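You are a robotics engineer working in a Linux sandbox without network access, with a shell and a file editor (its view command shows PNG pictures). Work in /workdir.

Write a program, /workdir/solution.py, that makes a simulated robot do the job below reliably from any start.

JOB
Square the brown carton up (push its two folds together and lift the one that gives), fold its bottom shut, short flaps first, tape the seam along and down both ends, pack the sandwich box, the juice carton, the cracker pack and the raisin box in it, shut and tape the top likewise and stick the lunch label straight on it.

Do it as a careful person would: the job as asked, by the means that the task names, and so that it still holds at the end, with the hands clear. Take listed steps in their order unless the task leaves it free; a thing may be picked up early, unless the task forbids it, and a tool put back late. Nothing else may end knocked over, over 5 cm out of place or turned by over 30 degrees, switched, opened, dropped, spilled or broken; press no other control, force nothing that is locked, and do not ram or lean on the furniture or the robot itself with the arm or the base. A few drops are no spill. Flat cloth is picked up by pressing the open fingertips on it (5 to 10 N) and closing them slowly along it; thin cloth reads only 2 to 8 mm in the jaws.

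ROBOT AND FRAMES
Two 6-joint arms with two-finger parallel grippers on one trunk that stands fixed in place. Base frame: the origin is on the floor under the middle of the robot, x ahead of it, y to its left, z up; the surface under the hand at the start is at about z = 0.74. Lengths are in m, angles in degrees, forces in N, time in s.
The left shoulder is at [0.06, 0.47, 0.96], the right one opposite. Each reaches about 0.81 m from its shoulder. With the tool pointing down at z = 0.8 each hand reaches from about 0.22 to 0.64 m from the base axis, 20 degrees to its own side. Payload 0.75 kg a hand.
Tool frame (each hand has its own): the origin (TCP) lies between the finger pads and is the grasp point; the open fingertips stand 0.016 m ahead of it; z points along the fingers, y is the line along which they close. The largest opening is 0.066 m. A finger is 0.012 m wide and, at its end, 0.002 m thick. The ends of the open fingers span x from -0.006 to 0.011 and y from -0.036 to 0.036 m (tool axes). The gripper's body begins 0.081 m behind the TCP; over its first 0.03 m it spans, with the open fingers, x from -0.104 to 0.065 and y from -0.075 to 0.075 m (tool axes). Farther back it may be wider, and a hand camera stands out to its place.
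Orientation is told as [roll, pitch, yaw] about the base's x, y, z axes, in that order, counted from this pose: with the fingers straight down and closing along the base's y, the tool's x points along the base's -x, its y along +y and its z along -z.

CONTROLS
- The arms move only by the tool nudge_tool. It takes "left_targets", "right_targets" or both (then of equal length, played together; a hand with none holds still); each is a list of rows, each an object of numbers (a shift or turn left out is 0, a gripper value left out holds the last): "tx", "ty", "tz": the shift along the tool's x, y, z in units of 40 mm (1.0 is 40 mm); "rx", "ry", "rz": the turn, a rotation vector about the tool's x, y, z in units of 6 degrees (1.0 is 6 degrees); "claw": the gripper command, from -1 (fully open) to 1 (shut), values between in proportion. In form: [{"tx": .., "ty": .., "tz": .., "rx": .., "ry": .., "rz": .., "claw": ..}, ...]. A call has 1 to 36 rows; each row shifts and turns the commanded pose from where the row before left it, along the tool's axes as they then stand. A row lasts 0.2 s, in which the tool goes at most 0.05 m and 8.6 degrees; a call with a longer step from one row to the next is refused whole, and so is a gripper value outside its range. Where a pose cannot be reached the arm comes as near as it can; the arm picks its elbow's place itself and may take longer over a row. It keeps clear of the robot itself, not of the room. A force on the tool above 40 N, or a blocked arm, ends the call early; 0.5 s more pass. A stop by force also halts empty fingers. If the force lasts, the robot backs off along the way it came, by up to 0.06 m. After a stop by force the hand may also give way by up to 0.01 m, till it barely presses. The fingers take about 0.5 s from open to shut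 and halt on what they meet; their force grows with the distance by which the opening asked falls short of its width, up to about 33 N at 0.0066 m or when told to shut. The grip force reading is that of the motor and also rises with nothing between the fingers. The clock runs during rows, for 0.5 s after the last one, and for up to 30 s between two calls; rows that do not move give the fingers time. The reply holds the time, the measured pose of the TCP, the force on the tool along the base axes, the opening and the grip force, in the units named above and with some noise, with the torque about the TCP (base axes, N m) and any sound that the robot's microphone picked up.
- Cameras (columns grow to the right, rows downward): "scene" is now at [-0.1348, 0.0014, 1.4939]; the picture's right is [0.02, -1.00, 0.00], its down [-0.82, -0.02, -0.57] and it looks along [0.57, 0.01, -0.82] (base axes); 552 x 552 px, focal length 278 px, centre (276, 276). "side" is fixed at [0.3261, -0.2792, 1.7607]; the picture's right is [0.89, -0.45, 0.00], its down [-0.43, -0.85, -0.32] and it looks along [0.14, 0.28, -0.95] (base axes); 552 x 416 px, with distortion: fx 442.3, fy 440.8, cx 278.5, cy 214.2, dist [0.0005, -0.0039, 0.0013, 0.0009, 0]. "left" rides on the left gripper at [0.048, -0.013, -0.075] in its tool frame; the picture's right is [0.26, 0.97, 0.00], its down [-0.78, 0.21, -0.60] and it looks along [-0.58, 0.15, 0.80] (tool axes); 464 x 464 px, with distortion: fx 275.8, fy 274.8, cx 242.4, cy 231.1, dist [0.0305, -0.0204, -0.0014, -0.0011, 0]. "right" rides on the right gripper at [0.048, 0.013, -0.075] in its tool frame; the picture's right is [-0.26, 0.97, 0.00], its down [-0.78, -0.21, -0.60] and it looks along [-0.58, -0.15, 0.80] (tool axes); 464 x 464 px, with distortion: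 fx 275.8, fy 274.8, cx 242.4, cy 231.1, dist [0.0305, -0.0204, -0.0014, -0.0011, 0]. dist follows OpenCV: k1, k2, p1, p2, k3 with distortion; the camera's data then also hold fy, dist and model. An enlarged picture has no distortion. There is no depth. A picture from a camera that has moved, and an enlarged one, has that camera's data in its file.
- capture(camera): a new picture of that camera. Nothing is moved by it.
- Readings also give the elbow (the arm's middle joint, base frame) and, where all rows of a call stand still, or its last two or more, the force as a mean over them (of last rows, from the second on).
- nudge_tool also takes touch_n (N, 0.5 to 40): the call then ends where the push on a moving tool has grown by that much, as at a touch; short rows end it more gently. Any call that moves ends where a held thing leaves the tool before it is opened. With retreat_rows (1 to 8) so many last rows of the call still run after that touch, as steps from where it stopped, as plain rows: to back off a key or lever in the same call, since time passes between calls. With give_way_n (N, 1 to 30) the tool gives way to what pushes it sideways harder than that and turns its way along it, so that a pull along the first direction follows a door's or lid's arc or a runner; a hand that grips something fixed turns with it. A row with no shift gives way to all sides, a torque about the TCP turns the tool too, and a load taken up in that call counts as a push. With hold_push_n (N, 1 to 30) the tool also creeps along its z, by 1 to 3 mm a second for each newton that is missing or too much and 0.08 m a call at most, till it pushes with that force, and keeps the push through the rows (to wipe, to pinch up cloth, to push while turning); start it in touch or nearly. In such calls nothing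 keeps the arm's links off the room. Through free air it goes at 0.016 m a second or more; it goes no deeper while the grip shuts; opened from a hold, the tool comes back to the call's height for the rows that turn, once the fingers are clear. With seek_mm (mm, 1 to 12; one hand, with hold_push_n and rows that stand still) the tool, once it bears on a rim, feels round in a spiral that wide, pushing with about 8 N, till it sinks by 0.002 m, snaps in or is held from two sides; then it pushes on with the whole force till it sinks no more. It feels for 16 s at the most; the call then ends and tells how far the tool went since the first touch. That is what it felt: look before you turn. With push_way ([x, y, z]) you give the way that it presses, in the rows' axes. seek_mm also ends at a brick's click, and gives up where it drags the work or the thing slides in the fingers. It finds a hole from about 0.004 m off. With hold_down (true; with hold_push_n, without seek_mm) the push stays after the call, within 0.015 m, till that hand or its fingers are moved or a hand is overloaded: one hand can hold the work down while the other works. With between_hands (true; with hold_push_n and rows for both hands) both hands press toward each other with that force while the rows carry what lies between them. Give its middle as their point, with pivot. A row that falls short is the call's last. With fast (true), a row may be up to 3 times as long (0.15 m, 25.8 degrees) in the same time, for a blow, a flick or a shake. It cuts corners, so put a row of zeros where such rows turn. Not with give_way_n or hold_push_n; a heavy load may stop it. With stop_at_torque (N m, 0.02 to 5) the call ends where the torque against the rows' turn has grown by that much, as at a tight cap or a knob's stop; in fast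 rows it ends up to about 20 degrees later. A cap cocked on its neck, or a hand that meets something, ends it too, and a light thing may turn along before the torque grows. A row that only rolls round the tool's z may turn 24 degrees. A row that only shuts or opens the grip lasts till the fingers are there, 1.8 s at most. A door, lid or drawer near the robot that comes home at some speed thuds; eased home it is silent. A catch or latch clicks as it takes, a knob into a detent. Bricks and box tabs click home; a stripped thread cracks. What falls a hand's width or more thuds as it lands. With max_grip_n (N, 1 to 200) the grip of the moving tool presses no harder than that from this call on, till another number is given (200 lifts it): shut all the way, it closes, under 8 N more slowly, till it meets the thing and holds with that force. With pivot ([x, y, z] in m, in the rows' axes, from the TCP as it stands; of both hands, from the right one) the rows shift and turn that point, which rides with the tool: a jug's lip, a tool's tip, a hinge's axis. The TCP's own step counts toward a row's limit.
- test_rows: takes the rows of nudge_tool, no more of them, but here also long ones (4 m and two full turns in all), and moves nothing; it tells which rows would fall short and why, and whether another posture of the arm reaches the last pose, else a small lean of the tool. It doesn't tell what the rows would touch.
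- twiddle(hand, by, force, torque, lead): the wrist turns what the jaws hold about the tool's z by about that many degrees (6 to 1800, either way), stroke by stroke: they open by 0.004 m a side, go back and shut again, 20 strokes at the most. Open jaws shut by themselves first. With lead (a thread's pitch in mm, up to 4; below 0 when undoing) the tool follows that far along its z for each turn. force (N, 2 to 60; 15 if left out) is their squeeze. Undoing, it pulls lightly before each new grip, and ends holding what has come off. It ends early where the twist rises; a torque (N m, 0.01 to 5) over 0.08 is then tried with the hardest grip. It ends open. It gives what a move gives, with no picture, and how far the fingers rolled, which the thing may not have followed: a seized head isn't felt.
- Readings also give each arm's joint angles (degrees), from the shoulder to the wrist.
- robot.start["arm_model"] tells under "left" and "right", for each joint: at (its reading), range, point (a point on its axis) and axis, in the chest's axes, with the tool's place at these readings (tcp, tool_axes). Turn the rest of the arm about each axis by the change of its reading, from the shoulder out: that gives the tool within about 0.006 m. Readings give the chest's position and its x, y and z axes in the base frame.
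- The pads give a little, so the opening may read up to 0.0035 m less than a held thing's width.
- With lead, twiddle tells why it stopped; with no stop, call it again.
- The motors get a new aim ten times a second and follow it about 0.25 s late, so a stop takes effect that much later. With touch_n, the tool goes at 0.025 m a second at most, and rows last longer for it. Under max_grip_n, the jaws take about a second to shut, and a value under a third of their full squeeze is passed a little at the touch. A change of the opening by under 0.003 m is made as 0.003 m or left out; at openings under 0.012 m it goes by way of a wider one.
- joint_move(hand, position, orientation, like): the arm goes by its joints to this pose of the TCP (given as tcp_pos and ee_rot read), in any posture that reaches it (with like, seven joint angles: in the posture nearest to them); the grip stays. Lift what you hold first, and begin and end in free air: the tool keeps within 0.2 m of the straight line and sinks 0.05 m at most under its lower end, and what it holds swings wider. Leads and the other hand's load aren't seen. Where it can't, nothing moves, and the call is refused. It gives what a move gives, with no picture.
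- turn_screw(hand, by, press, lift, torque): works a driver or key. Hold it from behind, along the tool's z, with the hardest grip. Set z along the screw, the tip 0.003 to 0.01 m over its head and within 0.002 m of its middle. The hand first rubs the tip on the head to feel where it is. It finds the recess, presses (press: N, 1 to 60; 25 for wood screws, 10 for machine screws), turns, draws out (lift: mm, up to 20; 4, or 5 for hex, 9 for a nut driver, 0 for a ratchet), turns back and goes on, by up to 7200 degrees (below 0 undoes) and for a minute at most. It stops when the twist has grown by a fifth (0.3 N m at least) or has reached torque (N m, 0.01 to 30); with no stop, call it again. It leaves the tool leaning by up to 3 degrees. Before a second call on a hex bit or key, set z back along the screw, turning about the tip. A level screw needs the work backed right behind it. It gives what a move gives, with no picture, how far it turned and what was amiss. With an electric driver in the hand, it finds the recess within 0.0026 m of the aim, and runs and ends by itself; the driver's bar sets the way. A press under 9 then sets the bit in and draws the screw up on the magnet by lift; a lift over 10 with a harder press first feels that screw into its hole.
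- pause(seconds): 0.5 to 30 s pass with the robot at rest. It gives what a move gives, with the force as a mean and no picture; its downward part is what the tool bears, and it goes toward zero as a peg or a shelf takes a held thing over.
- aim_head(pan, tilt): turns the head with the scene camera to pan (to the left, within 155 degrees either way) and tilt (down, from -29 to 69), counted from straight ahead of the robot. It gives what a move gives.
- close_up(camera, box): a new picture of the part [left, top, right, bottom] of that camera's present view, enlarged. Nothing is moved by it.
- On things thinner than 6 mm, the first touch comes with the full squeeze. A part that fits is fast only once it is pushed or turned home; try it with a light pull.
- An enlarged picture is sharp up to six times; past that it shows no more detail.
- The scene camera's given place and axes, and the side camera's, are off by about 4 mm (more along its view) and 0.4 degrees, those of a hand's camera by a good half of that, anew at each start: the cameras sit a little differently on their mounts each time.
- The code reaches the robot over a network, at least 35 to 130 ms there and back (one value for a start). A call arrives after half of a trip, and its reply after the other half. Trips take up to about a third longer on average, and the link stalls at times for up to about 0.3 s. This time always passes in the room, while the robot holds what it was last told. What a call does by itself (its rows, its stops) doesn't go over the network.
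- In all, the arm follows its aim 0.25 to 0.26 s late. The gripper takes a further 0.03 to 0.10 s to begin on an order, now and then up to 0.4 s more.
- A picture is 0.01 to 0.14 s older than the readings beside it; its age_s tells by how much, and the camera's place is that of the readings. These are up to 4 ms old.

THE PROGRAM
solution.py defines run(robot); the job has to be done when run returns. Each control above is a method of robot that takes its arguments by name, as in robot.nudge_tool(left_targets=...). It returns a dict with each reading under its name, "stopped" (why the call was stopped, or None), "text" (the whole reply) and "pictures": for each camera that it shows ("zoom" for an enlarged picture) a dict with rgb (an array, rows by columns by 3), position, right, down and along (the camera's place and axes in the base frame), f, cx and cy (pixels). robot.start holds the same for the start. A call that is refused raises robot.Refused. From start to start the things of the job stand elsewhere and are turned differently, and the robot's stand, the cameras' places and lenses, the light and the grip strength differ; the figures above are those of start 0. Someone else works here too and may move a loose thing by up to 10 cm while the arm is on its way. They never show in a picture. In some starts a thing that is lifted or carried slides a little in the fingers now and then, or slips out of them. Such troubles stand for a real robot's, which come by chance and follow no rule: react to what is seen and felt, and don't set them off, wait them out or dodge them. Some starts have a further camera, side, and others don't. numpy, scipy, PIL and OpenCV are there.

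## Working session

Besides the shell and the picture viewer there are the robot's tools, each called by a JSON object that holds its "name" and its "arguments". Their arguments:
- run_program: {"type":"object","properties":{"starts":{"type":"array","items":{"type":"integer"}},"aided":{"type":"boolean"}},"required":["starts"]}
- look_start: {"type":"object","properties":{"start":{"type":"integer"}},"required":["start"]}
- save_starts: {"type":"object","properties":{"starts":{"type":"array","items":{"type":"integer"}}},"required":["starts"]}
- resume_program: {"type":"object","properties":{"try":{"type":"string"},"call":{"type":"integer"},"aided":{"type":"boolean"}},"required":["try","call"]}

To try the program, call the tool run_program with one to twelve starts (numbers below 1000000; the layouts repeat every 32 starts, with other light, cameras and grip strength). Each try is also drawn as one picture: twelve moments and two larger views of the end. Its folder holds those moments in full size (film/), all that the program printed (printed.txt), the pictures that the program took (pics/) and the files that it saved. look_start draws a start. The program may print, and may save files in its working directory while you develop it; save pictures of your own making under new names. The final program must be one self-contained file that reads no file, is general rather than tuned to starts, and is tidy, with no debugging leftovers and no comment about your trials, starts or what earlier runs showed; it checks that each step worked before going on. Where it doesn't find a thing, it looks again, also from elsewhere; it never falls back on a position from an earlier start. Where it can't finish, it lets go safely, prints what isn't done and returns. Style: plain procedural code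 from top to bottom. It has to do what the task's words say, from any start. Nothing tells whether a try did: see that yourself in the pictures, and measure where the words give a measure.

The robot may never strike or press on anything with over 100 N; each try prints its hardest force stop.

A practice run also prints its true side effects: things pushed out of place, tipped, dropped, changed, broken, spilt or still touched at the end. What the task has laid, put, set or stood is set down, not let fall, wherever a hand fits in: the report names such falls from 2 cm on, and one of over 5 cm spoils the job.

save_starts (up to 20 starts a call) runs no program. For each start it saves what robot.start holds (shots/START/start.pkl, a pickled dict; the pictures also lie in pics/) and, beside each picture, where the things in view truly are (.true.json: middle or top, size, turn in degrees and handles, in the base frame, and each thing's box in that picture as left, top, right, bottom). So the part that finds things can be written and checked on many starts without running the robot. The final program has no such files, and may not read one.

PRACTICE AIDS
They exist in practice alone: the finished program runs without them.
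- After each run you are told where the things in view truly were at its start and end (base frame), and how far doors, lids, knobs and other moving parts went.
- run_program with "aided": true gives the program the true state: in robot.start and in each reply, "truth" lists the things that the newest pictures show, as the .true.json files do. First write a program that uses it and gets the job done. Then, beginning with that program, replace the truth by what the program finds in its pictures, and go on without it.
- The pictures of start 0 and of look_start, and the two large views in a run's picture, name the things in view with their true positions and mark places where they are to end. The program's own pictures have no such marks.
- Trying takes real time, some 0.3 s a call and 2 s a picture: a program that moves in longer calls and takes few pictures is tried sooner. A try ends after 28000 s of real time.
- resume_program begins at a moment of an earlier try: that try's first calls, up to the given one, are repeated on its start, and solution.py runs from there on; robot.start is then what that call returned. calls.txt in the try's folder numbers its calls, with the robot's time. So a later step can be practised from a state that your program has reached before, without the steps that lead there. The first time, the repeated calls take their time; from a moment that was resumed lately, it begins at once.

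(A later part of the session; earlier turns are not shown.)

```bash
cd /workdir; cat src/80_run.py src/60_pack.py
```

```text
# ------------------------------------------------------------------ the job

def withdraw():
    """After a mishap: free both hands, raise them, and put the tape gun back."""
    if S["holding"] not in (None, "label"):
        hand = next(iter(S["held"]))
        if width_of(hand) < 0.008:
            let_go(hand)
    for hand in HANDS:
        S["point"][hand] = 0.016 * Z
        take_stock(hand)
        with suppress(Trouble):
            wake(hand)
            if hand not in S["held"]:
                jaws(hand, min(width_of(hand) + 0.015, 0.066), max_grip_n=200)
            step(hand, 0.05 * Z - 0.02 * aim_of(hand)[1][:, 2], push=0 * Z, speed=0.06)
    if S["holding"] == "gun":
        lay_gun()
    park(*HANDS)


def put_back():
    """Set down what is still held, where it was taken from."""
    for hand in list(S["held"]):
        approach(hand, [shifted(S["taken at"], 0.07 * Z), S["taken at"]])
        go(hand, S["taken at"], speed=0.05)
        jaws(hand, min(width_of(hand) + 0.02, 0.066))
        let_go(hand)


def see_to(step_of_job, *arguments):
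    """Repeat a step till it is seen to be done; each round looks first and acts only if it has to."""
    why = "it does not come out right"
    for _ in range(12):
        try:
            if step_of_job(*arguments):
                return
        except Trouble as trouble:
            why = trouble
            note("TROUBLE", trouble)
            print(f"Starting the step anew, since {trouble}.")
            with suppress(Trouble):
                withdraw()
    raise Trouble(why)


def get_ready():
    if "carton" not in S:
        calibrate()
    survey()
    return True


JOB = [("find the things", get_ready),
       ("square the carton up", square_up),
       ("stand it bottom up", stand_bottom_up),
       ("fold the short bottom flaps", fold_short_flaps, "bottom up"),
       ("turn it for taping", turn_for_taping, "bottom up"),
       ("fold the long bottom flaps", fold_long_flaps, "bottom up"),
       ("tape the bottom", tape_seam, "bottom up"),
       ("lay it on its end", lay_on_end),
       ("stand it upright", stand_upright),
       *[("pack the " + name, pack, name) for name in PACKS],
       ("fold the short top flaps", fold_short_flaps, "upright"),
       ("turn it for taping", turn_for_taping, "upright"),
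       ("fold the long top flaps", fold_long_flaps, "upright"),
       ("tape the top", tape_seam, "upright"),
       ("stick the label on", stick_label)]


def run(robot):
    begin(robot)
    for k, (_, *step_of_job) in enumerate(JOB):
        try:
            see_to(*step_of_job)
        except Trouble as trouble:
            with suppress(Trouble):
                put_back()
                withdraw()
            print(f"Stopped, since {trouble}. Not done:", "; ".join(name for name, *_ in JOB[k:]))
            return
    print("The carton is packed, taped and labelled" + "".join("; but " + doubt for doubt in S["doubts"]) + ".")


# ------------------------------------------------------------------ packing

# Per pack: its place along and across the carton and the height it rests at; how far from its middle it is held;
# the lean of the fingers on it, and its own tilt lengthwise and sideways as it is set down.
STOWAGE = {"sandwich box": (0.056, -0.002, 0.008, 0.045, 20, 8, 20), "juice carton": (-0.056, -0.003, 0.008, 0.042, 24, 8, -20),
           "cracker pack": (0, -0.008, 0.008, 0.034, 24, 8, 0), "raisin box": (0, -0.03, 0.036, 0.017, 24, 4, 0)}


def pack_grasp(name, offset, lean, tilt=0):
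    """The tool in the axes of a pack whose y runs along it."""
    height = max(0, PACKS[name][1][2] / 2 - 0.014)
    return tip_at(vec(0, -offset, height), ry(tilt) @ axes(-cosd(lean) * Z - sind(lean) * Y, x=Y))


def stowing_way(carton, name):
    along, across, rest, offset, lean, tilt, roll = STOWAGE[name]
    corners, way = (CORNERS - 0.5) * PACKS[name][1][[1, 0, 2]], []
    for out, leaned, height in ((0.5, 0.5, 0.198), (0.5, 0.5, rest + 0.1), (0.9, 1, rest + 0.04), (1, 1, rest + 0.012), (1, 1, rest)):
        R = ry(-roll * leaned) @ rx(-tilt)
        middle = vec(along * out, across, TABLE - ON_BOTTOM + height - (corners @ R[2]).min())
        way.append(compose(carton, compose((middle, R), pack_grasp(name, offset, lean))))
    return way


def easiest_grasp(name, pose, kinds=None):
    """The effort, and the tool in the pack's axes, of the best of these kinds of grasp, or of those fit for stowing it."""
    def effort(grasp):
        tool = compose(pose, grasp)
        room = crowding(placed(tool, GRIPPER), 0.004, (name, "tray"))
        awkward = norm(rotvec(tool[1].T @ axes(0.4 * X - Z, x=-X))) / 100 + 8 * abs(grasp[1][2, 1])
        return strain("left", [shifted(tool, 0.06 * Z), tool], (*PACKS, "tray")) + room + awkward

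    kinds = kinds or [(*STOWAGE[name][3:5], tilt) for tilt in ((0, -15, 15) if name == "raisin box" else (0,))]
    grasp = min((compose((0 * Z, rz(yaw)), pack_grasp(name, *kind)) for yaw in (90, -90) for kind in kinds), key=effort)
    return effort(grasp), grasp


def look_for_pack(name):
    """Look round the place where the pack was last seen, and only then farther afield."""
    last, middle = S["at"][name][0], vec(0.38, 0.2, TABLE)
    try:
        pose = seek(name, lambda cam: find_pack(cam, name, last, 0.03) or find_pack(cam, name, last, 0.14), "left", last, 0.2)
    except Trouble:
        pose = seek(name, lambda cam: find_pack(cam, name, middle, 0.34), "left", middle, 0.34)
    note_pack(name, pose)
    return pose


def take_pack(name, grasp):
    sides, pose = PACKS[name][1], S["at"][name]
    tool = compose(pose, grasp)
    approach("left", [shifted(tool, 0.06 * Z), tool], grip=0.066)
    go("left", shifted(tool, 0.03 * Z), speed=0.07)
    cam = hand_picture("left")
    weights, solid = pack_weights(cam, name, pose[0]), block(0 * X, sides)
    near = settle(cam, [(weights, solid)], pose)
    note("pack", (near[0] - pose[0]) * 1000, numbers_of(near)[2] - numbers_of(pose)[2], share(cam, weights, placed(near, solid)))
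    if norm(near[0] - pose[0]) > 0.025 or share(cam, weights, placed(near, solid)) < 0.25:
        raise Trouble(f"the {name} has been moved")
    tool = compose(near, grasp)
    go("left", shifted(tool, 0.025 * Z), grip=min(sides[1] + 0.018, 0.066), speed=0.05)
    go("left", tool, speed=0.06)
    width = jaws("left", 0, 4)
    note("width", width)
    if not sides[2] - 0.006 < width < sides[1] + 0.005:
        raise Trouble(f"the fingers have missed the {name}")
    take_up("left", name, placed(inverse(grasp), lattice(-sides / 2, sides / 2)))
    step("left", 0.03 * Z, speed=0.05)
    step("left", 0.05 * Z)


def bring_nearer(name):
    """Take a pack that lies awkwardly in whatever way is easiest, and set it down on a free place."""
    sides, offset = PACKS[name][1], STOWAGE[name][3]
    grasp = easiest_grasp(name, S["at"][name], [(s * offset / 2, lean) for s in (-1, 0, 1) for lean in (5, 20, 35, 50)])[1]

    def cost(x):
        pose, ground = lying(x, TABLE + sides[2] / 2), footprint(x, sides[:2] / 2)
        room = crowding(ground, 0.02, (name,)) + lack(ground[:, 0].min() - S["edge"], 0.03) + lack(S["left edge"] - ground[:, 1].max(), 0)
        return 4 * room + strain("left", [compose(pose, grasp)], (name,)) + easiest_grasp(name, pose)[0]

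    spots = [vec(x, y, yaw) for x in (0.3, 0.37, 0.44, 0.51) for y in (0.12, 0.2, 0.28, 0.36, 0.44) for yaw in range(0, 360, 45)]
    pose = lying(best_place(cost, min(spots, key=cost), (0.02, 0.02, 10)), TABLE + sides[2] / 2)
    take_pack(name, grasp)
    tool = compose(pose, grasp)
    approach("left", [shifted(tool, 0.07 * Z), tool])
    go("left", tool, speed=0.06)
    jaws("left", 0.066)
    let_go("left")
    note_pack(name, pose)
    step("left", 0.07 * Z)


def share_inside(cam, carton, name):
    """How much of the pack's colour shows in the open carton, against the size of the pack's top."""
    length, breadth, _ = PACKS[name][1]
    inside = placed(carton, block(-0.01 * Z, (0.2, 0.14, 0.06)))
    return under(cam, colour(cam, PACKS[name][0]), inside)[0] / under(cam, colour(cam, "red"), placed(carton, block(0 * Z, (breadth, length, 0))))[1]


def pack(name):
    carton = see_standing("upright", 75)
    if S["holding"] != name:
        inside = share_inside(head_picture(carton[0], 0.16), carton, name)
        note("inside", name, inside)
        if inside > S["without"].setdefault(name, inside) + 0.1 and name not in S["things"]:
            return True
        effort, grasp = easiest_grasp(name, look_for_pack(name))
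        note("grasps", effort)
        if effort > 20:
            return bring_nearer(name)
        take_pack(name, grasp)
    way = stowing_way(carton, name)
    approach("left", way)
    confirm_carton()
    go("left", way[1:3], speed=0.08)
    go("left", way[3:], speed=0.04)
    watch("stowed")
    st("left")
    jaws("left", width_of("left") + 0.01)
    let_go("left")
    go("left", [shifted(way[3], 0.01 * Z), way[2], way[1], shifted(way[1], 0.07 * Z)], speed=0.08)


# ---------------------------------------------------------------- labelling

LABEL_ACROSS = -0.02


def on_label(along, across, height, pitch):
    return tip_at(vec(along, across, height), axes(cosd(pitch) * X - sind(pitch) * Z, x=Y))


def labelling_way(carton):
    """The label's free end is set down first, and then the hand sinks till that end lies flat."""
    stops = ((-0.016, 0.105, 33), (-0.016, 0.075, 33), (-0.022, 0.067, 34), (-0.03, 0.052, 35), (-0.036, 0.039, 36), (-0.038, 0.028, 36))
    return [compose(carton, on_label(along, LABEL_ACROSS, LID + height, pitch)) for along, height, pitch in stops]


def take_label():
    look_for_feeder()
    label = S["at"]["label"]
    a, grasp = label[1][:, 0], compose(label, on_label(-0.046, 0, 0, 33))
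    approach("right", [shifted(grasp, 0.05 * Z - 0.03 * a), grasp], grip=0.036)
    go("right", shifted(grasp, 0.02 * Z - 0.03 * a), speed=0.06)
    cam = hand_picture("right")
    near = settle(cam, label_parts(cam), label)
    note("label", (near[0] - label[0]) * 1000, numbers_of(near)[2] - numbers_of(label)[2], share(cam, colour(cam, "green"), placed(near, LABEL_BAND)))
    if norm(near[0] - label[0]) > 0.02 or share(cam, colour(cam, "green"), placed(near, LABEL_BAND)) < 0.3:
        raise Trouble("the label has been moved")
    grasp = compose((near[0], label[1]), on_label(-0.046, 0, 0, 33))
    go("right", [shifted(grasp, -0.025 * a), grasp], speed=0.04)
    jaws("right", 0, 4)
    take_up("right", "label", lattice((-0.038, -0.06, 0.016), (0.038, 0.06, 0.12)))
    go("right", [shifted(grasp, 0.02 * Z), shifted(grasp, 0.05 * Z - 0.01 * a)], speed=0.03)
    step("right", 0.09 * Z - 0.03 * a, speed=0.05)
    watch("peeled")


def lay_label(carton):
    """A left fingertip presses the middle of the free end on, so that the held end can be drawn off the finger."""
    u, way = carton[1][:, 0], labelling_way(carton)
    down = compose(carton, tip_at(vec(0.04, LABEL_ACROSS - 0.002, LID + 0.003), axes(heading(-85, 50), x=Z)))
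    above = shifted(down, 0.04 * Z)
    approach("right", way)
    confirm_carton()
    go("right", way[1], speed=0.04)
    let_go("right")
    go("right", way[2:], speed=0.03)
    approach("left", [above, down], grip=0)
    go("left", down, speed=0.04)
    go("left", down, push=-8 * Z, least=3)
    watch("laid")
    jaws("right", 0.012)
    step("right", -0.03 * u - 0.008 * Z, speed=0.03)
    watch("laid")
    go("left", above, push=0 * Z)
    step("right", 0.05 * Z - 0.02 * u)


def rub_label(label):
    """Smooth the label down with the open fingertips, from its middle to either end."""
    for opening in (0.052, 0.018):
        for end in (-0.052, 0.052):
            way = [compose(label, tip_at(vec(along, 0, height), axes(sind(28) * X - cosd(28) * Z, x=-X)))
                   for along, height in ((0, 0.03), (0, 0.003), (end, 0.003), (end, 0.03))]
            approach("right", way, grip=opening)
            go("right", way[1], speed=0.05)
            go("right", way[1], push=-8 * Z, least=2)
            go("right", way[2], speed=0.04)
            go("right", way[3], push=0 * Z)
    S["done"].append("rubbing")


def stick_label():
    carton = see_standing("upright", -60)
    top = carton[0] + LID * Z
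    label = find_label(head_picture(top, 0.15), top, 0.12, S["carton"][2] + np.arange(-30, 31, 15))
    if label is None:
        if not turn_for_taping("upright", 10):
            return False
        if S["holding"] != "label":
            take_label()
        return lay_label(standing())
    note("label at", numbers_of(compose(inverse(carton), label)), lab())
    if "rubbing" not in S["done"]:
        return rub_label(label)
    if abs(numbers_of(compose(inverse(carton), label))[2]) > 6:
        S["doubts"].append("the label is not quite straight")
    return True
```

View /workdir/v/b.png

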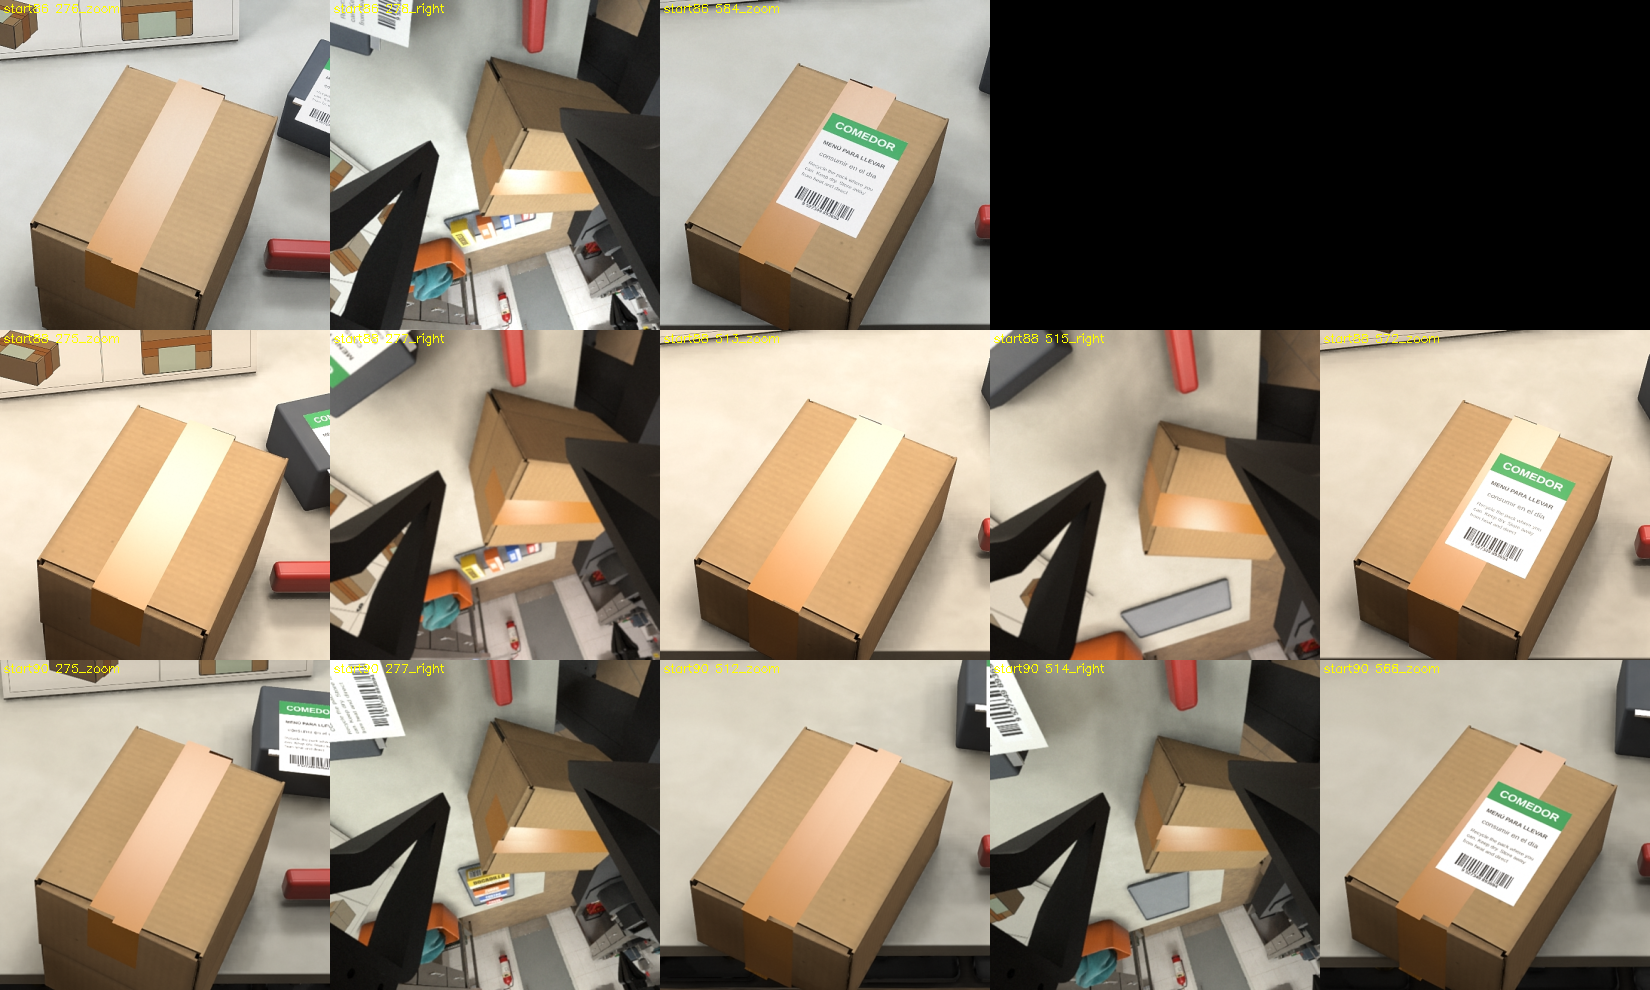

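```bash
cd /workdir && cat vs.py; grep -n "^16\|== 16" runs/107_start86/log.txt | cut -c1-200 | tail -20; ls runs/107_start86/pics | grep -v json | sed -n '95,140p' | tr '\n' ' '; cat src/55_tape.py
```

```text
import sys,os,glob,re,cv2,numpy as np
rows=[]
for run in sorted(glob.glob('runs/%s_*'%sys.argv[1])):
    pics=sorted(os.path.basename(p) for p in glob.glob(run+'/pics/*.png'))
    pics.sort(key=lambda n:int(n.split('_')[0]))
    num={int(n.split('_')[0]):n for n in pics if not n.startswith('000')}
    sel=[]
    for k,n in num.items():
        if 'right' in n and k>100 and any('zoom' in num.get(k-d,'') for d in (2,3)) and not any('zoom' in num.get(k-d,'') for d in (4,5,6)):
            z=[num[k-d] for d in (2,3) if 'zoom' in num.get(k-d,'')][0]
            sel+= [z,n]
    sel=sel[-4:]+[pics[-1]]
    print(run,sel)
    ims=[]
    for n in sel:
        im=cv2.imread(run+'/pics/'+n); s=330/max(im.shape[:2]); im=cv2.resize(im,None,fx=s,fy=s,interpolation=cv2.INTER_AREA)
        c=np.zeros((330,330,3),np.uint8); c[:im.shape[0],:im.shape[1]]=im[:330,:330]
        cv2.putText(c,run[-7:]+' '+n[:-4],(3,12),0,.4,(0,255,255),1); ims.append(c)
    while len(ims)<5: ims.append(np.zeros((330,330,3),np.uint8))
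    rows.append(np.hstack(ims))
cv2.imwrite('v/a.png',np.vstack(rows[:3]))
if len(rows)>3: cv2.imwrite('v/b.png',np.vstack(rows[3:6]))
151:[416] == 16 tape_seam upright t=822 cpu=47
380_zoom.png 381_zoom.png 384_left.png 393_zoom.png 394_zoom.png 395_zoom.png 399_left.png 406_zoom.png 412_zoom.png 413_zoom.png 414_zoom.png 417_zoom.png 425_zoom.png 426_zoom.png 429_zoom.png 437_zoom.png 438_zoom.png 442_zoom.png 466_zoom.png 467_zoom.png 468_zoom.png 469_zoom.png 472_right.png 480_zoom.png 482_zoom.png 485_zoom.png 487_right.png 519_right.png 527_zoom.png 528_zoom.png 531_right.png 533_zoom.png 534_zoom.png 535_zoom.png 536_zoom.png 537_zoom.png 541_right.png 547_zoom.png 560_zoom.png 561_zoom.png 583_zoom.png 584_zoom.png 

# ------------------------------------------------------------------- taping

GUN_POINTS = np.vstack([HANDLE[0], ROLL[0, ::3], ROLL[0, 1::3], drum(*ROLLER[:2], 0.014, -0.029, 0.029)[0, ::3]])
NOSE_DOWN = np.column_stack([-Z, X, -Y])
TAPING_PLACE = vec(0.355, -0.05, -28)


def hanging(droop_angle=48):
    """The gun in the tool's axes, as it hangs from the fingers."""
    R = np.column_stack([vec(cosd(droop_angle), 0, sind(droop_angle)), -Y, vec(sind(droop_angle), 0, -cosd(droop_angle))])
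    return vec(0, 0, 0.006) + R @ vec(0.047, 0.0165, 0.014), R


def gun_grasp(gun, lean=0):
    return compose(gun, (vec(-0.053, -0.017, -0.005 + 0.02 * sind(lean)), rx(-lean) @ np.diag([1, -1, -1])))


def gun_arc(gun):
    """The hand's way from the gun lying flat to the gun hanging free, its nose staying on the table at first."""
    grasp, nose = gun_grasp(gun), gun[1][:, 0]
    return [shifted(grasp, 0.22 * sind(a) * Z + 0.2 * (1 - cosd(a)) * nose) for a in range(0, 51, 10)] + [shifted(grasp, 0.24 * Z + 0.06 * nose)]


def off_body(pose):
    return gap_to(placed(pose, GRIPPER), BODY)


def grip_gun(lean):
    """Shut the fingers lightly on the handle, after a look from close by."""
    grasp = gun_grasp(S["at"]["gun"], lean)
    approach("right", [shifted(grasp, 0.09 * Z), grasp], grip=0.066)
    go("right", shifted(grasp, 0.045 * Z))
    cam = hand_picture("right")
    gun = settle(cam, gun_parts(cam), S["at"]["gun"], (0.003, 0.003, 0))
    note("gun", lean, (gun[0] - S["at"]["gun"][0]) * 1000, share(cam, colour(cam, "red"), placed(gun, HANDLE)))
    if norm(gun[0] - S["at"]["gun"][0]) > 0.02 or share(cam, colour(cam, "red"), placed(gun, HANDLE)) < 0.6:
        raise Trouble("the tape gun has been moved")
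    note_gun(gun)
    go("right", shifted(gun_grasp(gun, lean), 0.035 * Z), grip=0.042 + lean / 3000, least=3)
    go("right", gun_grasp(gun, lean), speed=0.06)
    width = jaws("right", 0, 6, max_grip_n=15)
    note("gun width", width)
    if not 0.015 < width < 0.027 + lean / 2000:
        raise Trouble("the fingers have missed the tape gun's handle")


def slide_gun(goal):
    """Slide the gun over the table; the fingers lean where it lies too near the robot to be taken from straight above."""
    lean = max(range(0, 21, 4), key=lambda lean: min(0.01, off_body(gun_grasp(S["at"]["gun"], lean))))
    grip_gun(lean)
    go("right", gun_grasp(goal, lean), speed=0.04, spin=12)
    jaws("right", 0.05, max_grip_n=200)
    note_gun(goal)
    step("right", 0.09 * Z)


def room_for_gun(gun, carton):
    """How far the gun's handle and the hand on it stay from the shut carton."""
    return gap_to(np.vstack([placed(gun, HANDLE[0]), placed(gun_grasp(gun), GRIPPER)]), [(shifted(carton, (LID - 1) * Z), vec(END, FLANK, 1))])


def make_room():
    """Slide the gun aside for the time being if it lies too near the place for taping."""
    def cost(gun):
        others = crowding(placed(gun, GUN_POINTS), 0.02, ("carton", "gun", "gun handle")) + lack(off_body(gun_grasp(gun)), 0.015)
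        return lack(room_for_gun(gun, carton), 0.035) + others + 30 * norm(gun[0] - p)

    look_for_gun()
    carton, (p, R) = lying(TAPING_PLACE, ON_FLAPS), S["at"]["gun"]
    note("room", room_for_gun((p, R), carton))
    if room_for_gun((p, R), carton) < 0.015 and "gun's place" not in S:
        moves = product((0.02, 0.04, 0.06, 0.08), (-120, -105, -90, -75), (0, 10, 20))
        aside = min(((p + far * heading(way), R @ rz(yaw)) for far, way, yaw in moves), key=cost)
        slide_gun(aside)
        note("slid", numbers_of(S["at"]["gun"]) - numbers_of((p, R)))
        S["gun's place"] = p + (aside[0] - p) * min(1, 0.035 / norm(aside[0] - p)), aside[1]
        park("right")
        look_for_gun()


def take_gun():
    for _ in range(3):
        park("right")
        look_for_gun()
        places = [shifted(S["at"]["gun"], out * S["at"]["gun"][1][:, 1]) for out in np.arange(0, 0.07, 0.003)]
        if off_body(gun_grasp(places[0])) > 0.004:
            break
        slide_gun(max(places[3:], key=lambda gun: min(0.01, off_body(gun_grasp(gun)))))
    grip_gun(0)
    take_up("right", "gun", placed(hanging(), GUN_POINTS), (0.42, vec(0.06, 0, 0.04)))
    del S["things"]["gun handle"]
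    go("right", gun_arc(S["at"]["gun"])[1:], speed=0.07)
    jaws("right", 0, max_grip_n=200)


def gun_in_hand():
    """Hold the gun up before the head to see by what angle it droops in the fingers."""
    R = rz(-25) @ NOSE_DOWN
    approach("right", [compose((vec(0.2, -0.22, 0.93) - R @ ROLLER, R), inverse(hanging()))])
    cam, tool = head_picture(vec(0.2, -0.22, 1), 0.15), pose_of("right")
    strand = drum(*ROLLER[:2], ROLLER_RADIUS, -0.023, 0.025)
    strand[0, 8:16, :2] = 0.06, 0.045

    def solids(x):
        return placed(compose(tool, hanging(x[0])), np.concatenate([ROLL, strand])) + x[1] * cam["right"] + x[2] * cam["down"]

    tape = colour(cam, "tape")
    x, _ = best_of(lambda x: under(cam, tape - 0.3, solids(x))[0], [vec(a, 0, 0) for a in (34, 48, 62)], (3, 0.004, 0.004))
    note("held", x, share(cam, tape, solids(x)), width_of("right"))
    if share(cam, tape, solids(x)) < 0.42 or not 30 < x[0] < 62 or norm(x[1:]) > 0.02:
        raise Trouble("the tape gun does not hang as it should")
    return x[0] + 1.4


def gun_slide():
    """As the hand's camera sees it: how far the gun droops, and how far it has slid toward its nose and toward its plate."""
    cam, tool = hand_picture("right"), pose_of("right")
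    parts = gun_parts(cam)

    def score(x):
        gun = compose(tool, compose(hanging(x[0]), (vec(x[1] + 0.009, 0, -x[2] - 0.003), np.eye(3))))
        return sum(under(cam, weights, placed(gun, solids))[0] for weights, solids in parts)

    x = best_of(score, product((36, 48, 60), (-0.01, 0.005, 0.02), (0, 0.012, 0.024)), (3, 0.004, 0.004))[0]
    note("slide", x * (1, 1000, 1000))
    return x


def gun_rest():
    """Where the gun is laid down: where it lay, but after the top near its first place if it has been slid aside."""
    return S.get("gun's place", S["at"]["gun"]) if S["stance"] == "upright" else S["at"]["gun"]


def lay_gun():
    gun, slide = gun_rest(), np.clip(gun_slide()[1:] + (0.001, -0.004), 0, 0.03)
    way = gun_arc(shifted(gun, slide[1] * Z - slide[0] * gun[1][:, 0]))[::-1]
    approach("right", way)
    go("right", way[1:3], speed=0.07)
    S["load"]["right"] = (0.0, np.zeros(3))
    go("right", way[3:], speed=0.07)
    jaws("right", 0.042)
    let_go("right")
    note_gun(gun)
    step("right", 0.1 * Z)


def rolling(carton, held, along, height, lean):
    """The tool pose that has the gun's roller here, its handle leaning so far toward the near end."""
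    R = ry(-lean) @ NOSE_DOWN
    return compose(carton, compose((vec(along, 0, LID + height) - R @ ROLLER, R), inverse(held)))


def taping_way(carton, held):
    out, r = END + ROLLER_RADIUS, ROLLER_RADIUS
    stops = ((out + 0.015, 0.01, 0), (out + 0.015, -0.043, 0), (out, r, 0), (0.05, r, 15), (-END, r, 25),
             (-out - 0.008, r, 54), (-out - 0.014, -0.012, 56), (-out - 0.014, -0.047, 56), (-out - 0.06, 0.022, 35))
    return [rolling(carton, held, *at) for at in stops]


def bear_down(pose, push):
    """Press the roller down at this pose and follow till the flaps are met; returns how much lower they lie than thought."""
    depth = 0.0
    for _ in range(2):
        go("right", shifted(pose, -depth * Z), push=push, speed=0.03, least=3)
        depth += np.clip((placed(aim_of("right"), S["point"]["right"]) - placed(pose_of("right"), S["point"]["right"]))[2], -0.008, 0.008)
    note("bear", round(depth * 1000, 1), force_on("right"))
    if depth > 0.014:
        raise Trouble("the roller has missed the carton")
    go("right", shifted(pose, -depth * Z), speed=0.03)
    return depth


def hold_flaps_shut():
    """Press the long flaps down with the left hand; returns the carton's pose, which that may shift."""
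    over_flaps, on_flaps = across_seam(standing(), 0, -0.04, 0.06), across_seam(standing(), 0, -0.032)
    approach("left", [over_flaps, on_flaps], grip=0)
    confirm_carton()
    go("left", on_flaps, speed=0.05, push=-10 * Z)
    go("left", on_flaps, push=-20 * Z, least=3)
    place = fit_carton(carton_picture(), S["stance"], np.r_[S["carton"], S["skew"], SHUT], free=False)
    note("pressed", (place[:3] - S["carton"]) * (1000, 1000, 1), place[:3], tr())
    note_carton(S["stance"], place, S["skew"], (90, 90, 70, 70))
    return standing()


def draw_tape(droop_angle):
    """Hold the flaps shut with the left hand and roll the tape up the far end, along the seam and down the near end."""
    carton = hold_flaps_shut()
    u, w = carton[1][:, 0], carton[1][:, 1]
    out, r = END + ROLLER_RADIUS, ROLLER_RADIUS

    def at(along, height, lean, aside=0.003):
        return shifted(rolling(carton, hanging(droop_angle - lean / 20), along, height, lean), aside * w)

    S["point"]["right"] = placed(hanging(droop_angle), ROLLER)
    approach("right", taping_way(carton, hanging(droop_angle)))
    if np.any(gun_slide()[1:] > (0.018, 0.01)):
        raise Trouble("the tape gun has slid in the fingers")
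    go("right", at(out + 0.015, -0.037, 0), speed=0.07)
    wg("free")
    note("free", 1000 * (pose_of("right")[0] - aim_of("right")[0]))
    check_free("right", 0.009)
    go("right", at(out, -0.037, 0), speed=0.03, push=-10 * u, least=4)
    wg("touch")
    go("right", at(out, 0.006, 0), speed=0.03)
    wg("up")
    go("right", at(out, r + 0.006, 0), push=-2 * u, least=4)
    wg("corner")
    go("right", [at(out - 0.006, r + 0.01, 2), at(END - 0.016, r + 0.007, 6)], speed=0.03, push=-3 * u)
    wg("over")
    top = r - bear_down(at(END - 0.018, r, 8), -12 * Z - 3 * u)
    wg("top")
    go("right", at(0.05, top, 15), speed=0.04)
    go("left", across_seam(carton, 0, -0.032, 0.006), push=0 * Z, least=2)
    go("left", across_seam(carton, 0.02, 0.045, 0.03))
    go("left", across_seam(carton, 0.02, 0.045), speed=0.05)
    go("left", across_seam(carton, 0.02, 0.045), push=-15 * Z, least=3)
    top -= bear_down(at(0.05, top, 15), -12 * Z - 3 * u)
    wg("mid")
    go("right", [at(0, top, 18), at(-END + 0.004, top, 22)], speed=0.04)
    wg("end")
    go("right", at(-END, top, 50), push=-6 * Z)
    wg("edge")
    go("right", at(-out - 0.008, r + 0.003, 54), speed=0.03, push=-2 * Z)
    for first, last, aside in ((-0.012, -0.012, 0.012), (-0.024, -0.045, 0.018)):  # the push sways the gun to the right
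        go("right", at(-out - 0.014, first, 56, aside - 0.008), speed=0.04, push=0 * Z)
        go("right", at(-out, first, 56, aside), speed=0.03, push=10 * u, least=3)
        wg("wall")
        go("right", at(-out, last, 56, aside), speed=0.03)
        wg("down")
        go("right", at(-out - 0.014, last, 56, 0.01), speed=0.04, push=0 * Z, least=2)
    go("right", [at(-out - 0.06, 0.022, 35), at(-out - 0.06, 0.075, 20)], speed=0.06)
    S["point"]["right"] = 0.016 * Z
    go("left", across_seam(carton, 0.02, 0.045, 0.03), push=0 * Z)
    step("left", 0.05 * Z + 0.05 * w)


def tape_shown(cam, carton, spots):
    """For each of these places on the carton's middle line, whether its colour differs from the card on both sides."""
    picture = np.log(cv2.GaussianBlur(cam["rgb"].astype(np.float32), (0, 0), 1.5) + 5)
    at = project(cam, placed(carton, np.array(spots)[:, None] + np.outer((-0.012, 0.012, -0.042, 0.042), Y))) - 0.5
    colours = cv2.remap(picture, at.astype(np.float32), None, cv2.INTER_LINEAR)
    red, green, blue = (colours[:, :2] - colours[:, 2:]).mean(1).T
    note("tape", (np.linalg.norm([red - green, green - blue, (red + green + blue) / 9], axis=0) * 100).round().astype(int))
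    return np.linalg.norm([red - green, green - blue, (red + green + blue) / 9], axis=0) > 0.04


def is_taped(carton):
    """See the tape along the seam and down the near end from the head, and down the far end from the right hand."""
    cam, end = head_picture(carton[0] + LID * Z, 0.15), placed(carton, vec(END, 0, 0.03))
    seam = tape_shown(cam, carton, [(along, 0, LID) for along in np.linspace(-0.095, 0.095, 20)])
    near = tape_shown(cam, carton, [(-END, 0, height) for height in (0.04, 0.032, 0.024)])
    views = [looking_at("right", end, heading(S["carton"][2] + azimuth, tilt), 0.24) for azimuth in (120, 140, 160) for tilt in (35, 50)]
    approach("right", [min(views, key=lambda pose: strain("right", [pose], ()))], grip=0.066)
    far = tape_shown(hand_picture("right"), carton, [(END, 0, height) for height in (0.04, 0.032, 0.024)])
    return seam.mean() > 0.85 and near.all() and far.all()


def tape_seam(stance):
    if not fold_long_flaps(stance):
        return False
    if min(S["flaps"][2:]) > 75:
        if is_taped(standing()):
            return True
        if S["done"].count(stance + " strip") >= 3:
            S["doubts"].append(f"the tape may not be whole on the side that was up with the carton {stance}")
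            return True
    take_gun()
    draw_tape(gun_in_hand())
    S["done"].append(stance + " strip")
    lay_gun()
    S["flaps"][:] = SHUT
```

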